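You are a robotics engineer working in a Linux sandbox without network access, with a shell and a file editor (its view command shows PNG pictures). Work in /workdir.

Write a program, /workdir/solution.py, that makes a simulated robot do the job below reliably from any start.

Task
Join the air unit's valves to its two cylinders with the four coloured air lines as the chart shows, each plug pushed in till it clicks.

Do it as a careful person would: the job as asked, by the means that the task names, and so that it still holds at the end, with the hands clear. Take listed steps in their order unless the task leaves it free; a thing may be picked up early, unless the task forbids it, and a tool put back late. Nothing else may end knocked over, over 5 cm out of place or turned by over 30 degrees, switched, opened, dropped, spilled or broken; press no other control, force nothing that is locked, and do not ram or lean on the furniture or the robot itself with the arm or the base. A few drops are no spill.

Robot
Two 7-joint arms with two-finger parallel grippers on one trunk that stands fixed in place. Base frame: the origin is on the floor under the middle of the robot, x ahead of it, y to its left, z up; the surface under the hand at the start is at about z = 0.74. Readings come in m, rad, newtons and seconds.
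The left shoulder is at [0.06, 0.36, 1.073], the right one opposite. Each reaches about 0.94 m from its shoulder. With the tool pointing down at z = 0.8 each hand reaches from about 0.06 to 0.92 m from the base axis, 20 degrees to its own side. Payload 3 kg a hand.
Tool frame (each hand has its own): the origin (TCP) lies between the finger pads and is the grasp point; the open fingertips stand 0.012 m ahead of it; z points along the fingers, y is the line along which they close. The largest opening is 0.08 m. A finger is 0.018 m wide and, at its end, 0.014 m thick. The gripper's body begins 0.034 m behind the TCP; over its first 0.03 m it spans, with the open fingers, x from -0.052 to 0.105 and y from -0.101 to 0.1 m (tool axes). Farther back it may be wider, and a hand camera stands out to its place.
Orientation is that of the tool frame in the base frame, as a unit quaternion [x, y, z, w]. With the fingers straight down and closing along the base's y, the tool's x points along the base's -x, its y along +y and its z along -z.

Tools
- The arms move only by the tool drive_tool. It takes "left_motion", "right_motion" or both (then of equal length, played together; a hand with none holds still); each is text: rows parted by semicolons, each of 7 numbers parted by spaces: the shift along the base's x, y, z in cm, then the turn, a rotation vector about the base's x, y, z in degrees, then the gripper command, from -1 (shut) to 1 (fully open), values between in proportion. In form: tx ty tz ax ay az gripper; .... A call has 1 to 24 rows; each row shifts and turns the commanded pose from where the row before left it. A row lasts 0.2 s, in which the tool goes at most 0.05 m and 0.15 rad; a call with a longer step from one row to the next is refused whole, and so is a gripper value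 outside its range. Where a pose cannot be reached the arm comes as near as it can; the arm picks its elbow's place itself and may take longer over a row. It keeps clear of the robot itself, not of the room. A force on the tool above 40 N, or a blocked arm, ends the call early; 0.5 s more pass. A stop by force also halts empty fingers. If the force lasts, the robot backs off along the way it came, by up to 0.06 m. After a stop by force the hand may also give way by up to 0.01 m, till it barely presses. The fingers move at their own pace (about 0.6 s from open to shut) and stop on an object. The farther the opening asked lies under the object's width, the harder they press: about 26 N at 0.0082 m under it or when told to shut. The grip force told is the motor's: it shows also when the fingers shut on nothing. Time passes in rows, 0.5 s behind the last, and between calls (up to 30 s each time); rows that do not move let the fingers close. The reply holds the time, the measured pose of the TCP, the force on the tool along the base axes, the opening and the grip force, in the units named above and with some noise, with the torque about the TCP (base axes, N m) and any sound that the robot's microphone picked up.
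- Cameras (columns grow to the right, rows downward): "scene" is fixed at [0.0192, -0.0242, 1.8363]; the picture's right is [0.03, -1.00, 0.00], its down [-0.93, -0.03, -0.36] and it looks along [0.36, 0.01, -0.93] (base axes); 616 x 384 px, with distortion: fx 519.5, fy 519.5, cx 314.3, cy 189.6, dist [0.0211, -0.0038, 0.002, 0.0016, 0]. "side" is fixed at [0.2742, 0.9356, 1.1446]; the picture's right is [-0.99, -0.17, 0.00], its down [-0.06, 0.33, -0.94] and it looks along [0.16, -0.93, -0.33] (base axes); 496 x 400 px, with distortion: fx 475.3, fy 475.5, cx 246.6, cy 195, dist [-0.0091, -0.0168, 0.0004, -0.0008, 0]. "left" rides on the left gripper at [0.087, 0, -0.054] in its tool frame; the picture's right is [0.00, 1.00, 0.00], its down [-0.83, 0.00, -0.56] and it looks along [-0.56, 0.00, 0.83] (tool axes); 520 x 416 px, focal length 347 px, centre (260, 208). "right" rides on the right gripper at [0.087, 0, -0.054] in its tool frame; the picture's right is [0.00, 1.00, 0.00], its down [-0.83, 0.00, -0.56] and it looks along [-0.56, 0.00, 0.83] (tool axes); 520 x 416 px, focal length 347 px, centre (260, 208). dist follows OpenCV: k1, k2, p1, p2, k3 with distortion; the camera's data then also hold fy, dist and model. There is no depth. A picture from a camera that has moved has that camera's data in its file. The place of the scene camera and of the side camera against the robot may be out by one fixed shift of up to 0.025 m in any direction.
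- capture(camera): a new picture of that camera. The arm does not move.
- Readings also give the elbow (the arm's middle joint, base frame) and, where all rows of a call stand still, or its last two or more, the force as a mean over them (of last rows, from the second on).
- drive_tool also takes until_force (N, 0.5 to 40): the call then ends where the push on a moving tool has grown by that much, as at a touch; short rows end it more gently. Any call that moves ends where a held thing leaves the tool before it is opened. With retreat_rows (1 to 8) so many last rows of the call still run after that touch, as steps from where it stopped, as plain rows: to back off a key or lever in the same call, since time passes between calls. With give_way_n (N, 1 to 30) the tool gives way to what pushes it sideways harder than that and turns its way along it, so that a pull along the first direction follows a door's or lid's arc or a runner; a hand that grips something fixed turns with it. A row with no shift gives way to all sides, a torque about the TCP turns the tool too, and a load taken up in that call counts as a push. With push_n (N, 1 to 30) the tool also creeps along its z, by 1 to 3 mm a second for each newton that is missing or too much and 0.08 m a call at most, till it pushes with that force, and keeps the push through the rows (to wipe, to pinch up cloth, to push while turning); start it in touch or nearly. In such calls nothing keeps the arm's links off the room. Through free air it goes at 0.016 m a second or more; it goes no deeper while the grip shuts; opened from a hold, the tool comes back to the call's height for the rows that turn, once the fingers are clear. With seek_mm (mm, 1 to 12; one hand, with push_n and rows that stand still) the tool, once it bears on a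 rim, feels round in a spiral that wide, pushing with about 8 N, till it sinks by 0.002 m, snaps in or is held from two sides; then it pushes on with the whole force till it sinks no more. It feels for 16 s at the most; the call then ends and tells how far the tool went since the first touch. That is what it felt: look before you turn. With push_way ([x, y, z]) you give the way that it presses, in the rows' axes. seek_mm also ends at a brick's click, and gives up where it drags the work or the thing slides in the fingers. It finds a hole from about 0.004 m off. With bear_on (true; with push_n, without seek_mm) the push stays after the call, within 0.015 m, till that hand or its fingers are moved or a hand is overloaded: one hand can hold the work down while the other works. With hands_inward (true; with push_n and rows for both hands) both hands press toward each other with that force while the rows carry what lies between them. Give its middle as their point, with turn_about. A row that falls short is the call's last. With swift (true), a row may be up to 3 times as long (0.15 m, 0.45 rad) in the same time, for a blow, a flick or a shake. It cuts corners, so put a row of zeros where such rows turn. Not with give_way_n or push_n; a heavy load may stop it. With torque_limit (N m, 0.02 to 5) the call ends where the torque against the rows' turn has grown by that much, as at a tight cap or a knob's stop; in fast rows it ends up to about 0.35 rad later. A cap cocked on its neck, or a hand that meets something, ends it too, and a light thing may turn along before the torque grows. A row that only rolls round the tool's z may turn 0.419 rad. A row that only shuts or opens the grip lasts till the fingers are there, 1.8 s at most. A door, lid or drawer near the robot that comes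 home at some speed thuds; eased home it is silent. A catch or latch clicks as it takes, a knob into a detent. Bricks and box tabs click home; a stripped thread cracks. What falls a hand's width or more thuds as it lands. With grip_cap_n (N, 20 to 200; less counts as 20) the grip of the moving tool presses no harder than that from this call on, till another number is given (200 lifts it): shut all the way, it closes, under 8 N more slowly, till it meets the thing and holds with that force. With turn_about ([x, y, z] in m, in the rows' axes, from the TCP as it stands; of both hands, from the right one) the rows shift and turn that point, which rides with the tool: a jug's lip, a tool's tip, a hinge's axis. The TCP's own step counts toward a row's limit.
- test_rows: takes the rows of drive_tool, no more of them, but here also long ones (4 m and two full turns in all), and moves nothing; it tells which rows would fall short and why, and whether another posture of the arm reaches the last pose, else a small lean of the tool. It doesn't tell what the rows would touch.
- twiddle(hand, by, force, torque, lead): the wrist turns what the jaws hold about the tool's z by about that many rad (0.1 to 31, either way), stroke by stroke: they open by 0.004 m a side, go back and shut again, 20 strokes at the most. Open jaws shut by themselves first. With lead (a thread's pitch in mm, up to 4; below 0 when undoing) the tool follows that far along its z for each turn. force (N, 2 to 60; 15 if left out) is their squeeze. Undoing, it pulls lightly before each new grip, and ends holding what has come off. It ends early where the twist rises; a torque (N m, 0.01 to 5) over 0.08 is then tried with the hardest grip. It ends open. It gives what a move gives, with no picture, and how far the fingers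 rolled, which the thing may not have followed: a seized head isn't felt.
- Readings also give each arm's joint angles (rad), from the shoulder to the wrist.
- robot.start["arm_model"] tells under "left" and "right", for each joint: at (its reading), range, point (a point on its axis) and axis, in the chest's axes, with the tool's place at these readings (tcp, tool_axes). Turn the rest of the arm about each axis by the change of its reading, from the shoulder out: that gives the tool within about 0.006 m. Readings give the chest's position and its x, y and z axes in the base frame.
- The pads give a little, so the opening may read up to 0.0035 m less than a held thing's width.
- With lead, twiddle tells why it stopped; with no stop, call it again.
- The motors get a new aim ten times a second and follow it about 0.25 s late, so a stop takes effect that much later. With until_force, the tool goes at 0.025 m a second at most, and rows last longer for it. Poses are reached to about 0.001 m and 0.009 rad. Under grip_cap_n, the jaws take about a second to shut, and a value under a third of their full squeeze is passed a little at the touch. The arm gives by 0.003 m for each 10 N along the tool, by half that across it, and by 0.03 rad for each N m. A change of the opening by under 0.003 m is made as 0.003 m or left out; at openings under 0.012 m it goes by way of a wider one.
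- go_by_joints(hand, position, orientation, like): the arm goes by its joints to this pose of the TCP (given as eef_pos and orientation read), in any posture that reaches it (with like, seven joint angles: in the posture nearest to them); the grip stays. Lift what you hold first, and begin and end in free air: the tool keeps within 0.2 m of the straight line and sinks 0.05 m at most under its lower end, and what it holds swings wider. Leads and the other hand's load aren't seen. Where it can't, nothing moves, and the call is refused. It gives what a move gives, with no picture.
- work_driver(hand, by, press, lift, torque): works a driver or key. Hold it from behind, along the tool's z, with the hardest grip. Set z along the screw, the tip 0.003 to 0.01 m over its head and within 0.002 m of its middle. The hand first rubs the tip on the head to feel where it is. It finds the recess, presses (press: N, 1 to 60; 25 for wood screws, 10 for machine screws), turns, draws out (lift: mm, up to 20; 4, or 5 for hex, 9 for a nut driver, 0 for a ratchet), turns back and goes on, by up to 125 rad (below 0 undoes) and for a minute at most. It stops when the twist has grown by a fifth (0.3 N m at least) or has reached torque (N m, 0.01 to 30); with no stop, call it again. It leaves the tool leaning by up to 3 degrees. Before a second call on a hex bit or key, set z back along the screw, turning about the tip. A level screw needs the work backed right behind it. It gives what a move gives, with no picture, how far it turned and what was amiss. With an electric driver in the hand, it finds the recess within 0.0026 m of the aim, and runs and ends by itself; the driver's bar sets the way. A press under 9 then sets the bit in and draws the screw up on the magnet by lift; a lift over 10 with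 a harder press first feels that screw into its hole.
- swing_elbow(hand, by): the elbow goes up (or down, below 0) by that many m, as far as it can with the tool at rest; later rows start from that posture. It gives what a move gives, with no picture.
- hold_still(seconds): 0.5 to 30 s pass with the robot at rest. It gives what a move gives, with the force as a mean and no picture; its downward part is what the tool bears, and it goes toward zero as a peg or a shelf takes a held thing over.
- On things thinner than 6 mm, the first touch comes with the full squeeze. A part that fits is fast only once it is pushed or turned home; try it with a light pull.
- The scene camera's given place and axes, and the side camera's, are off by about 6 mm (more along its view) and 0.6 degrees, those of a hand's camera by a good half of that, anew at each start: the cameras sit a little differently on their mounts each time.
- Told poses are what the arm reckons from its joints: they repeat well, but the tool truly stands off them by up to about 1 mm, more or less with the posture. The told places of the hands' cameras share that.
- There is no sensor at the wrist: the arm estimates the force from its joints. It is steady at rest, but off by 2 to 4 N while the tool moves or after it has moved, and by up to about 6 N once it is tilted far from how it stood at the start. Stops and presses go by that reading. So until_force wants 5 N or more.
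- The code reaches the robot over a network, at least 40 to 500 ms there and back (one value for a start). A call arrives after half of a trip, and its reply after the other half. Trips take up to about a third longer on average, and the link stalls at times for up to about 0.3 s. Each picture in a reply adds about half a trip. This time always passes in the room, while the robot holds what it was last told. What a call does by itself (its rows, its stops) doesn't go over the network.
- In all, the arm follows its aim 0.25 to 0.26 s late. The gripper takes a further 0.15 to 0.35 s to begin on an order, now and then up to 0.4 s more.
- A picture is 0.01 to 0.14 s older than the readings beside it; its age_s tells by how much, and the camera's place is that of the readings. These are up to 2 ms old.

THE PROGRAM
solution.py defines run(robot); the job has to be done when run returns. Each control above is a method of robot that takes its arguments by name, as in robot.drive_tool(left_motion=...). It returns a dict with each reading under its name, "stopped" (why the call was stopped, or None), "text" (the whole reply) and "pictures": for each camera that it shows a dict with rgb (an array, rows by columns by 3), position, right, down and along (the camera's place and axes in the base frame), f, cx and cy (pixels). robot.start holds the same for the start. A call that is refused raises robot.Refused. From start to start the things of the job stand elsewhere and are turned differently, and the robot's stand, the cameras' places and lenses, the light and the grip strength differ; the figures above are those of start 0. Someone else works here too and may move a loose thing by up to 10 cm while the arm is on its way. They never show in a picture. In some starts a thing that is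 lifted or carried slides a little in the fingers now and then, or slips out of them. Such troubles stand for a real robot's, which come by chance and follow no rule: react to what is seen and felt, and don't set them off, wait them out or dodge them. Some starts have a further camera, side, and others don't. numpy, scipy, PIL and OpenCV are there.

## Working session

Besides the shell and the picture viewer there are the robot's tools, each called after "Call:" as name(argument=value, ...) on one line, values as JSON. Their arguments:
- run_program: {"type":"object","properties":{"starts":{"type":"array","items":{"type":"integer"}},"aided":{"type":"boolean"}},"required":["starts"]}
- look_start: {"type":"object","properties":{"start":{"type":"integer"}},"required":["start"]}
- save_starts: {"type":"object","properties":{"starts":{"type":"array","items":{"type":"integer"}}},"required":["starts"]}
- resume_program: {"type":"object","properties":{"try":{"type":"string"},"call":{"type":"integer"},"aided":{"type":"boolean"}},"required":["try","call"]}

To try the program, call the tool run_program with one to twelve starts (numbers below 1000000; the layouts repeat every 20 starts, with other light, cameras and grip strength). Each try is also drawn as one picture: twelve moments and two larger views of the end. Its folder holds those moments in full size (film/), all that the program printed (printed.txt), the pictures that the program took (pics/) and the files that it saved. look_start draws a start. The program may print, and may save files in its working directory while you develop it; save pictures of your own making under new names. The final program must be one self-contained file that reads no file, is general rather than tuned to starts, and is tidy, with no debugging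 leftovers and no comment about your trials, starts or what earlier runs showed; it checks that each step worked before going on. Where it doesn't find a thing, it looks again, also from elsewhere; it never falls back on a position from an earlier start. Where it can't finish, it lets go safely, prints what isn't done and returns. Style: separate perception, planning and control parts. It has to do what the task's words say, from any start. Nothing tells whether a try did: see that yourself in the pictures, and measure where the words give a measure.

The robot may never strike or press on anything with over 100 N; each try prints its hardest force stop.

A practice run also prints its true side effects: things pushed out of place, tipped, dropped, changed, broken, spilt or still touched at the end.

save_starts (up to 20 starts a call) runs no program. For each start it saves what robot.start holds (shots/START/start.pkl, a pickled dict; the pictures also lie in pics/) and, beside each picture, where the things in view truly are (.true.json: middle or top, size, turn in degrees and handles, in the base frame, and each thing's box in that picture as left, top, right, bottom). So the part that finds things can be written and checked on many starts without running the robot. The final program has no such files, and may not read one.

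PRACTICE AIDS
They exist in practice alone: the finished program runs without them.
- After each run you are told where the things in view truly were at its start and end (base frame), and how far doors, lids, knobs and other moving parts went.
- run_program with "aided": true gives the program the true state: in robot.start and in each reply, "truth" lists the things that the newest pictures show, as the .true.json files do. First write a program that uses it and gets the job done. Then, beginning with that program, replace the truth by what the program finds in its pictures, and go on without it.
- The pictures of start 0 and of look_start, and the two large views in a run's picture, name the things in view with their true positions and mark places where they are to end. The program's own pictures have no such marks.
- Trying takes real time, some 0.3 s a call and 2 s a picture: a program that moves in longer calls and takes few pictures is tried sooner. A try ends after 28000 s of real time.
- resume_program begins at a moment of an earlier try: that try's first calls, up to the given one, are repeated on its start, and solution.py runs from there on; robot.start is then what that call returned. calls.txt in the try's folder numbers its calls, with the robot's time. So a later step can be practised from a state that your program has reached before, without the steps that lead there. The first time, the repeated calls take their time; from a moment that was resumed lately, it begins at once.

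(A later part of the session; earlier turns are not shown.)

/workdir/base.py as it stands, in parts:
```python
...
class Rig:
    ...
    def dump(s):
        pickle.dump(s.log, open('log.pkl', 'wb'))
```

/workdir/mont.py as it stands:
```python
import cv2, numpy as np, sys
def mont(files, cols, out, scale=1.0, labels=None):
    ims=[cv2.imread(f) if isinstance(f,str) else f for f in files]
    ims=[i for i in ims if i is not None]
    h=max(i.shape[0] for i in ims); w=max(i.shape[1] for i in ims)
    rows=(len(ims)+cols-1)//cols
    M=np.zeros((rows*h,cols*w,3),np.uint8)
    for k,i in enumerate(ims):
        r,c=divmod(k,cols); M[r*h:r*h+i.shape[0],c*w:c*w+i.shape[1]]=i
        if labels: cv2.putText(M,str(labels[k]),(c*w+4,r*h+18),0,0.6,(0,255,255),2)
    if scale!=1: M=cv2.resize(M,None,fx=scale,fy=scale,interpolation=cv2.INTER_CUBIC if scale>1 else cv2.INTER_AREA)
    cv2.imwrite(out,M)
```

View /workdir/v/a.png

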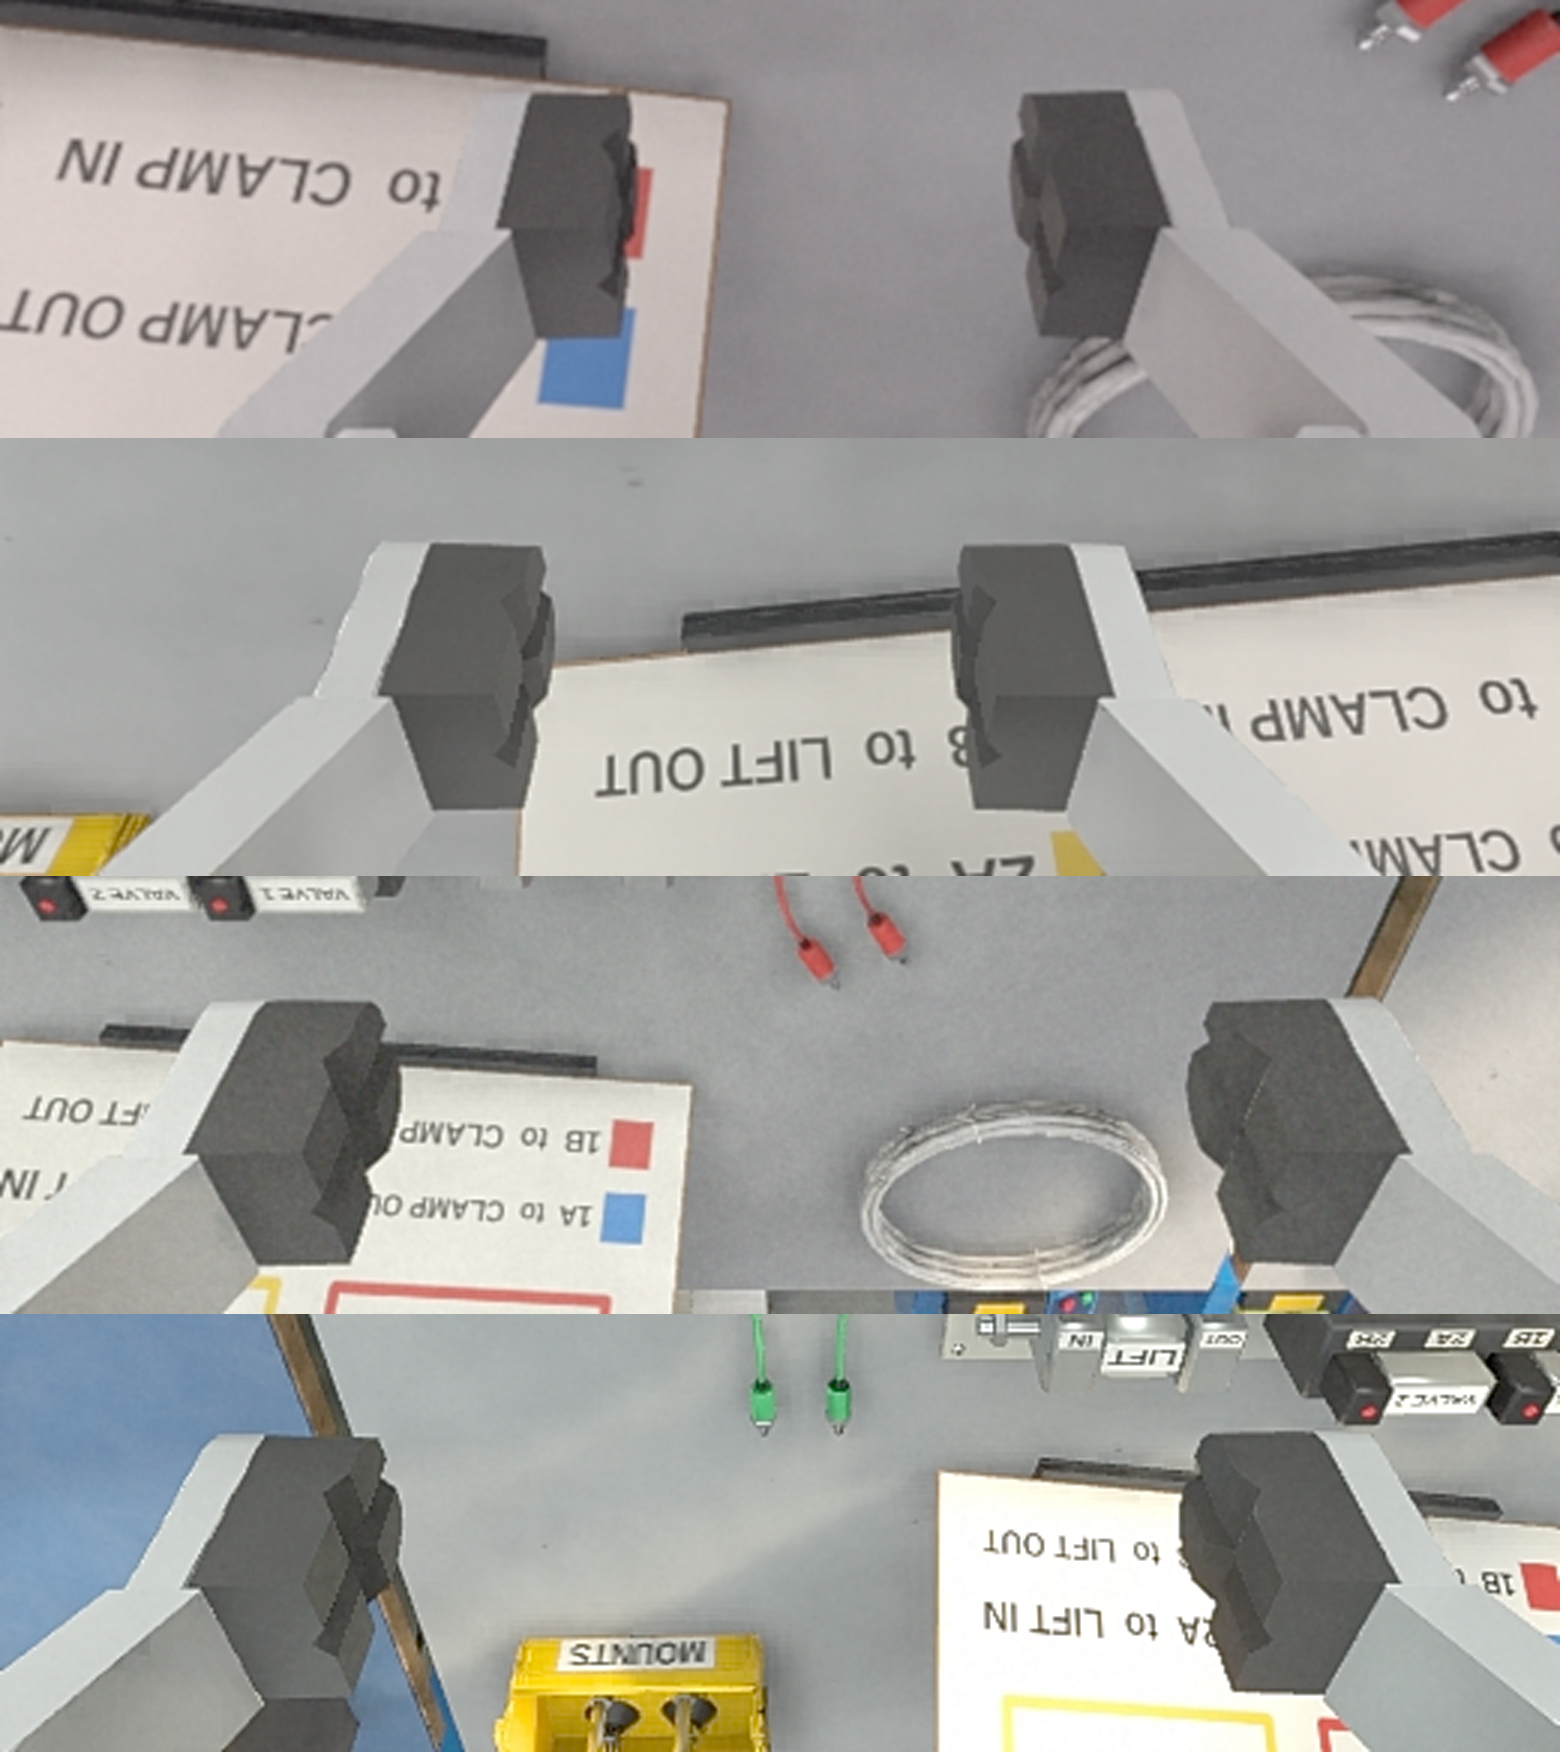

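```bash
cd /workdir; cat > padfit.py <<'E'
import numpy as np, cv2, pickle
from scipy.spatial.transform import Rotation as Rot
from scipy.ndimage import map_coordinates
from scipy.optimize import least_squares
def samples():
    out=[]
    for s in range(20):
        d=pickle.load(open(f'shots/{s}/start.pkl','rb'))
        for h in ('left','right'): out.append(((s,h),[(d['pictures'][h],d,h)]))
    for s in range(20,32):
        L=pickle.load(open(f'runs/007_start{s}/log.pkl','rb'))
        for h in ('left','right'):
            out.append(((s,h),[(r['pictures'][h],l,h) for n,hh,r,l in L if hh in (h,None)]))
    return out
def tool_cam(p,l,h):
    R=Rot.from_quat(l[h+'_orientation']).as_matrix(); t=np.array(l[h+'_eef_pos'])
    return (np.array(p['position'])-t)@R, np.array([p['right'],p['down'],p['along']])@R
G0=np.array([0.009,0.012,0.0095,0.0095,-0.005,0.0085,0.0085,-0.009, -0.005,0.012])
def edges(G,opening):
    xn,zt,y1,y2,zb,y3,y4,xf,zb2,zt2=G
    segs=[((xn,0.002,zt),(xn,0.008,zt),(xn,.005,0.003),6),((xn,y1,0.010),(xn,y2,-0.003),(xn,.005,0.003),12),
          ((0.007,y3,zb),(-0.007,y4,zb),(0,.004,zb),10),((xf,0.0015,zb2),(xf,0.007,zb2),(0,.004,zb),6)]
    P=[];T=[];I=[]
    for s in (-1,1):
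        f=lambda p:np.array([p[0],s*(opening/2+p[1]),p[2]])
        for a,b,i,n in segs:
            for t in np.linspace(0,1,n): P.append(f(a)+(f(b)-f(a))*t);T.append(f(b)-f(a));I.append(f(i))
    return np.array(P),np.array(T),np.array(I)
def pr(P,c,A,x,p):
    A=A@Rot.from_rotvec(x[3:]).as_matrix().T
    q=(P-c-x[:3])@A.T
    return np.stack([p['cx']+p['f']*q[...,0]/q[...,2],p['cy']+p['f']*q[...,1]/q[...,2]],-1)
def prep(p,l,h):
    g=np.sqrt(p['rgb'].astype(np.float32).mean(2)+2)
    c,A=tool_cam(p,l,h)
    b=cv2.GaussianBlur(g,(0,0),1.3)
    return dict(p=p,c=c,A=A,o=l[h+'_opening'],g=cv2.GaussianBlur(p['rgb'].astype(np.float32).mean(2),(0,0),0.7),gx=cv2.Sobel(b,-1,1,0)/8,gy=cv2.Sobel(b,-1,0,1)/8)
def normals(d,G,x):
    P,T,I=edges(G,d['o']); f=lambda Q:pr(Q,d['c'],d['A'],x,d['p'])
    u=f(P); t=f(P+T*0.01)-u; n=np.stack([t[:,1],-t[:,0]],1); n/=np.linalg.norm(n,axis=1)[:,None]
    n*=np.sign(((u-f(I))*n).sum(1))[:,None]
    return P,u,n
def coarse(ds,G):
    a=np.arange(-0.011,0.0111,0.0005); g=np.stack(np.meshgrid(a,a,np.arange(-0.015,0.0151,0.001),indexing='ij'),-1).reshape(-1,3)
    sc=0
    for d in ds:
        P,u,n=normals(d,G,np.zeros(6)); q=((P-d['c'])@d['A'].T)[None].astype(np.float32)-g[:,None].astype(np.float32)
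        U=np.clip(np.rint(d['p']['cx']+d['p']['f']*q[...,0]/q[...,2]).astype(int),0,519);V=np.clip(np.rint(d['p']['cy']+d['p']['f']*q[...,1]/q[...,2]).astype(int),0,415)
        sc=sc+np.clip(d['gx'][V,U]*n[:,0]+d['gy'][V,U]*n[:,1],-0.6,0.6).mean(1)/len(ds)
    return np.r_[g[np.argmax(sc)]@ds[0]['A'],0,0,0],sc.max()
def measure(d,G,x,w):
    P,u,n=normals(d,G,x); s=np.arange(-w,w+.01,0.25)
    q=u[:,None]+n[:,None]*s[None,:,None]
    I=lambda q:map_coordinates(d['g'],[q[...,1],q[...,0]],order=3,mode='nearest')
    gr=I(q+n[:,None]*.5)-I(q-n[:,None]*.5)
    k=np.argmax(gr,1); ok=(gr.max(1)>4)&(k>0)&(k<len(s)-1)
    return u+n*s[k][:,None],n,ok
def res(d,m,G,x):
    e,n,ok=m; P,_,_=edges(G,d['o'])
    return (((pr(P,d['c'],d['A'],x,d['p'])-e)*n).sum(1))*ok
SIG=np.array([.004]*3+[.005]*3)
def refine(ds,G,x,w):
    ms=[measure(d,G,x,w) for d in ds]
    r=least_squares(lambda x:np.r_[np.concatenate([res(d,m,G,x) for d,m in zip(ds,ms)])/np.sqrt(len(ds))*0.7,x/SIG],x,loss='soft_l1',x_scale=SIG)
    return r.x,ms
if __name__=='__main__':
    S=samples(); D=[[prep(*a) for a in v][-2:] for k,v in S]; G=G0.copy()
    print([np.round(d[0]['c'],4) for d in D[:6]], np.round(D[0][0]['A'],4), np.round(D[1][0]['A'],4))
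    X=[coarse(ds[:1],G) for ds in D]; print(np.round([x[1] for x in X],2)); X=[x[0] for x in X]
    for it in range(5):
        M=[]
        for i,ds in enumerate(D):
            X[i],ms=refine(ds,G,X[i],4 if it<2 else 2); M.append(ms)
        fr=[2,3,4,5,6,7,8]
        def f(z):
            g=G.copy(); g[fr]=z
            return np.r_[np.concatenate([res(d,m,g,x) for ds,ms,x in zip(D,M,X) for d,m in zip(ds,ms)]),(z-G0[fr])/0.001]
        r=least_squares(f,G[fr],loss='soft_l1',x_scale=1e-3); G[fr]=r.x
        print(np.round(G*1000,2),np.median(np.abs(r.fun)),np.round(np.mean(X,0)*1000,2),np.round(np.std(X,0)*1000,2))
    pickle.dump((G,X,[k for k,v in S]),open('v/pad.pkl','wb'))
    for k,x,ds,ms in zip(S,X,D,M): print(k[0],np.round(x*1000,1),[round(float(np.sqrt(np.mean(res(d,m,G,x)**2))),2) for d,m in zip(ds,ms)],[int(m[2].sum()) for m in ms])
E
time python3 padfit.py
```

```text
[array([ 0.0872, -0.0001, -0.0527]), array([ 0.0874, -0.0005, -0.0524]), array([ 0.0864, -0.0004, -0.053 ]), array([ 0.086 , -0.0001, -0.0527]), array([ 0.0864,  0.0003, -0.0532]), array([ 0.0866,  0.0007, -0.0528])] [[ 2.000e-03  1.000e+00 -2.000e-04]
 [-8.268e-01  1.500e-03 -5.625e-01]
 [-5.625e-01  1.300e-03  8.268e-01]] [[ 8.000e-04  1.000e+00 -4.000e-04]
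 [-8.260e-01  4.000e-04 -5.637e-01]
 [-5.637e-01  9.000e-04  8.260e-01]]
[0.42 0.45 0.44 0.38 0.46 0.41 0.43 0.43 0.46 0.49 0.48 0.48 0.49 0.46
 0.49 0.43 0.43 0.48 0.43 0.4  0.44 0.46 0.45 0.47 0.48 0.49 0.38 0.44
 0.44 0.51 0.43 0.39 0.43 0.41 0.41 0.4  0.43 0.46 0.5  0.48 0.44 0.44
 0.45 0.46 0.51 0.5  0.41 0.45 0.55 0.44 0.47 0.42 0.37 0.44 0.43 0.39
 0.51 0.51 0.45 0.48 0.49 0.39 0.47 0.45]
[ 9.   12.    9.44  9.56 -5.39  8.12  8.16 -8.91 -4.94 12.  ] 0.3102473520790769 [ 0.4   0.17 -0.51 -0.07 -0.32  0.  ] [2.95 2.49 4.01 3.36 0.96 3.91]
[ 9.   12.    9.44  9.57 -5.52  8.01  8.05 -8.73 -4.98 12.  ] 0.24300001474592392 [ 0.4   0.11 -0.51 -0.28 -0.36 -0.37] [2.94 2.5  3.98 4.28 0.92 5.11]
[ 9.   12.    9.42  9.57 -5.6   7.96  7.97 -8.81 -4.91 12.  ] 0.17206859842828312 [ 0.37  0.1  -0.54 -0.42 -0.23 -0.4 ] [2.91 2.48 3.99 3.89 0.62 4.7 ]
[ 9.   12.    9.41  9.56 -5.64  7.92  7.94 -8.76 -4.92 12.  ] 0.20013765687686288 [ 0.36  0.1  -0.55 -0.43 -0.05 -0.38] [2.9  2.48 3.98 3.97 0.58 4.66]
[ 9.   12.    9.41  9.56 -5.66  7.9   7.91 -8.72 -4.94 12.  ] 0.22467490640136983 [ 0.35  0.1  -0.56 -0.45  0.01 -0.36] [2.9  2.48 3.98 4.01 0.59 4.73]
(0, 'left') [ 1.2  2.8 -5.2 -1.3 -0.1  1.4] [0.36] [55]
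(0, 'right') [ 4.   2.9 -5.6  1.4  0.4 -1.6] [0.31] [51]
(1, 'left') [ 0.8  0.1 -0.2  1.1 -0.3  1.1] [0.39] [57]
(1, 'right') [-2.2  2.7  4.8 -2.6  1.1  0.2] [0.3] [45]
(2, 'left') [ 1.5 -0.2 -2.6  1.7  0.4 -1.1] [0.29] [55]
(2, 'right') [-2.6 -2.3  0.1  3.2 -0.2 -1.9] [0.28] [51]
(3, 'left') [ 1.   2.6  5.   0.9  0.4 -2. ] [0.32] [49]
(3, 'right') [ 4.7  1.4  1.8 -1.7  1.1  0.2] [0.35] [45]
(4, 'left') [-0.7 -1.1  2.3  2.5  0.9 -1.1] [0.23] [55]
(4, 'right') [ 2.1  0.2 -5.6  2.6 -0.8  0.1] [0.58] [57]
(5, 'left') [-1.1  1.7  2.4 -0.6  0.   2.3] [0.45] [60]
(5, 'right') [-1.3 -0.3 -7.1  0.7 -0.6 -0.3] [0.22] [56]
(6, 'left') [ 1.4  0.1 -0.8 -7.5  0.7  1.5] [0.34] [58]
(6, 'right') [ 3.8 -0.5 -0.7  3.1  0.4 -1.8] [0.34] [57]
(7, 'left') [-0.7  3.9 -0.7 -0.8  0.1 -0.5] [0.24] [56]
(7, 'right') [ 3.9  1.9 -7.4  4.6  0.4 -2.8] [0.21] [53]
(8, 'left') [-0.1  4.6  1.9 -0.   0.2 -0.8] [0.23] [52]
(8, 'right') [-3.  -1.6  2.8 -1.9  1.  -0.1] [0.39] [60]
(9, 'left') [ 0.4  1.3 -0.9  1.4 -0.2 -0.7] [0.19] [49]
(9, 'right') [ 1.9  0.3 -2.5 -1.  -0.   0.8] [0.24] [51]
(10, 'left') [-4.9 -0.8  3.7 -3.9  0.8  2. ] [0.3] [56]
(10, 'right') [-0.5 -3.3 -1.3  0.4 -0.3 -0.3] [0.29] [58]
(11, 'left') [-0.7  3.7  2.3 -8.4  0.6  3. ] [0.33] [54]
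(11, 'right') [ 1.6  1.  -4.8 -6.8 -0.6  3.6] [0.24] [59]
(12, 'left') [ 2.5 -0.5  1.8  2.9  1.4 -1.5] [0.31] [54]
(12, 'right') [ 0.5  0.1  2.4  0.1 -0.  -0.5] [0.26] [56]
(13, 'left') [ 1.5  1.7  0.4  0.2 -0.4 -1. ] [0.35] [51]
(13, 'right') [-3.6 -0.7  2.1 -3.4  0.7  3.3] [0.33] [58]
(14, 'left') [-1.3  3.  -2.4  0.2 -0.6 -0.7] [0.2] [50]
(14, 'right') [-2.7 -6.2  0.5 -1.6 -0.3  0. ] [0.35] [58]
(15, 'left') [-0.6  3.7 -1.4  5.5 -0.1 -2.4] [0.4] [56]
(15, 'right') [ 6.8 -7.3 -4.6 -2.6 -0.9  1.7] [0.48] [45]
(16, 'left') [ 1.7 -0.6 -2.6 -1.1  0.3 -0.6] [0.54] [60]
(16, 'right') [ 4.8  1.  -2.2  0.  -0.5 -0.4] [0.23] [51]
(17, 'left') [-1.1 -1.4 -6.2  4.  -1.2 -0.9] [0.36] [55]
(17, 'right') [-4.9 -1.6  7.6 -5.   0.8  1.6] [0.34] [41]
(18, 'left') [ 1.5 -0.5 -2.7  3.7 -0.3 -1.4] [0.26] [55]
(18, 'right') [ 0.7  0.2 -4.7  1.  -1.8  2.1] [0.6] [63]
(19, 'left') [  4.9   2.7 -10.7  -3.1  -0.7   1.2] [0.23] [56]
(19, 'right') [-1.   1.  -8.9 -1.6 -0.4  0.6] [0.21] [56]
(20, 'left') [ 2.6 -4.2 -6.5  0.7 -0.1  3.9] [0.3, 0.31] [53, 57]
(20, 'right') [-0.6  1.5  3.5 -0.3  0.4 -0.1] [0.32, 0.25] [53, 56]
(21, 'left') [-3.9  0.6  3.8  9.8 -0.2  3.4] [0.59, 0.47] [59, 55]
(21, 'right') [-0.9  2.1 -0.3  4.8 -0.4  2.5] [0.38, 0.34] [54, 56]
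(22, 'left') [ 6.1 -2.8 -2.  -5.5 -0.2 -2.2] [0.39, 0.38] [56, 56]
(22, 'right') [ -1.1   1.   -0.8  -6.3  -0.8 -20.4] [0.71, 0.69] [59, 55]
(23, 'left') [ 2.4 -0.6 -2.  -1.4  0.8 -0.2] [0.61, 0.8] [53, 56]
(23, 'right') [-1.  -1.  -0.3 -6.1 -0.6  0.2] [0.48, 0.63] [56, 59]
(24, 'left') [-0.2 -1.  -0.2 -0.1  0.5  2.1] [0.58, 0.51] [64, 56]
(24, 'right') [-2.3  2.7  4.2  1.2  0.6  1.9] [0.39, 0.57] [52, 60]
(25, 'left') [ 0.8 -0.8 -6.5  2.7 -0.5  7.5] [0.4, 0.5] [50, 56]
(25, 'right') [ 3.4 -5.4 -1.9 -2.6  0.1 -0.4] [0.38, 0.47] [50, 56]
(26, 'left') [-4.1 -1.8  6.9  4.4  0.4 -1. ] [0.32, 0.38] [42, 44]
(26, 'right') [ 1.1 -1.2 -1.5 -2.1 -0.5  2.8] [0.3, 0.25] [58, 56]
(27, 'left') [  0.2  -1.2  -1.7   1.1  -0.2 -10.2] [0.51, 0.4] [56, 56]
(27, 'right') [-2.5  1.4  5.8 -1.7  0.1 -5.2] [0.55, 1.01] [32, 44]
(28, 'left') [-1.1  1.8 -0.2 -9.  -0.1 10.5] [0.61, 0.48] [55, 54]
(28, 'right') [ 3.2 -5.8  1.6  0.6 -0.  -2.8] [0.49, 0.42] [58, 56]
(29, 'left') [  5.6  -2.9  -2.1 -15.1  -0.4 -22.6] [0.65, 0.7] [54, 58]
(29, 'right') [-4.5  1.   3.3  0.4  0.1 -3.4] [0.44, 0.59] [56, 57]
(30, 'left') [ 2.2 -0.9  0.4 -2.  -0.1  0.1] [0.33, 0.39] [59, 60]
(30, 'right') [-7.2  2.4  9.   1.6  0.3  2.4] [0.35, 0.54] [32, 42]
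(31, 'left') [-1.2  2.8  1.6  7.5  0.2  6.6] [0.58, 0.61] [55, 56]
(31, 'right') [ 5.1  2.7  0.2  2.2 -0.3 -0.8] [0.52, 0.49] [51, 60]
real	0m33.065s
user	0m31.478s
sys	0m2.831s
```

```bash
cd /workdir; python3 - <<'E'
import pickle,numpy as np
from mont import *
L=pickle.load(open('runs/003_start0/log.pkl','rb'))
ims=[];lab=[]
for i,(n,h,r,l) in enumerate(L):
    print(i,n,h,l[h+'_eef_pos'],l[h+'_orientation'],l[h+'_opening'])
    ims.append(r['pictures'][h]['rgb'][...,::-1]);lab.append(i)
mont(ims,4,'v/a.png',0.75,lab)
E
```

```text
0 v0 left [0.4494, -0.0007, 1.0508] [-0.001, 1.0, 0.0, -0.001] 0.08
1 v1 left [0.4207, 0.0002, 0.9199] [-0.001, 1.0, -0.002, -0.001] 0.08
2 v2 left [0.3805, 0.0004, 0.8402] [-0.002, 1.0, 0.0, 0.003] 0.08
3 v3 left [0.3799, 0.1501, 0.8399] [0.004, 1.0, 0.0, -0.001] 0.08
4 v4 left [0.3802, 0.1502, 0.7896] [0.0, 1.0, 0.003, -0.001] 0.08
5 v5 left [0.3792, 0.0692, 0.7902] [0.0, 1.0, -0.001, -0.001] 0.08
6 v6 left [0.38, 0.0003, 0.7899] [-0.002, 1.0, 0.001, 0.001] 0.08
7 v7 left [0.3804, -0.0703, 0.7902] [-0.002, 1.0, 0.001, 0.001] 0.08
8 v8 left [0.3797, -0.1501, 0.79] [0.002, 1.0, 0.0, -0.001] 0.08
9 v9 left [0.3803, -0.1495, 0.8598] [0.002, 1.0, -0.003, 0.0] 0.08
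10 v10 left [0.4699, -0.15, 0.88] [-0.001, 1.0, -0.002, -0.001] 0.08
11 v11 left [0.4699, 0.0001, 0.8803] [0.0, 1.0, 0.0, 0.001] 0.08
12 v12 left [0.4696, 0.1502, 0.8792] [0.0, 1.0, 0.0, 0.0] 0.08
13 v13 left [0.4604, 0.3168, 0.8809] [0.0, 1.0, 0.0, 0.0] 0.08
14 v14 left [0.4602, 0.3148, 0.8002] [0.0, 1.0, 0.002, -0.001] 0.08
15 v15 left [0.4996, 0.3162, 0.7995] [-0.001, 1.0, 0.002, -0.002] 0.08
```

View /workdir/v/a.png

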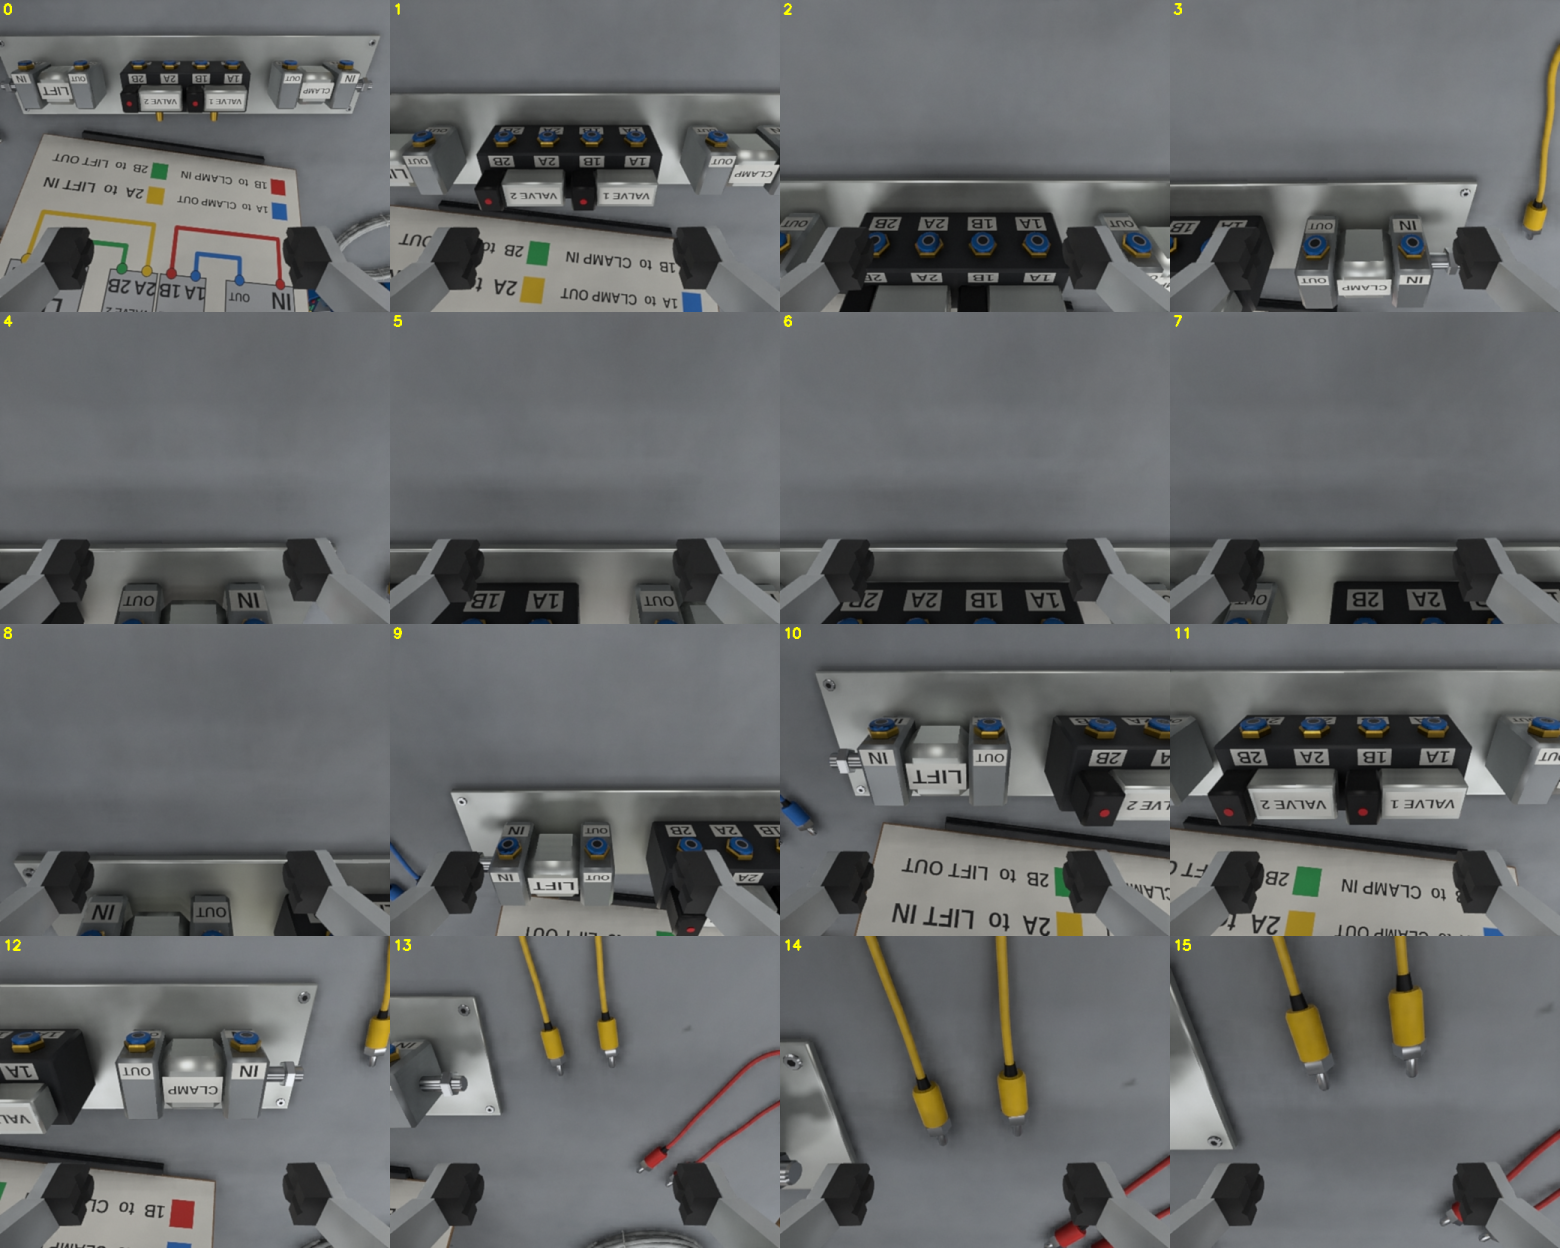

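```bash
cd /workdir; python3 - <<'E'
import pickle,numpy as np
from mont import *
L=pickle.load(open('runs/003_start0/log.pkl','rb'))
ims=[]
for i,(u,v) in ((2,(230,325)),(3,(200,325)),(9,(160,297)),(11,(220,135)),(1,(230,183)),(0,(245,88))):
    im=L[i][2]['pictures']['left']['rgb'][...,::-1][v-35:v+35,u-60:u+60]
    im=(255*(im/255.)**0.7).astype(np.uint8)
    ims.append(cv2.resize(im,None,fx=6,fy=6,interpolation=cv2.INTER_CUBIC))
mont(ims,2,'v/a.png',1)
E
```

```text
(no output)
```

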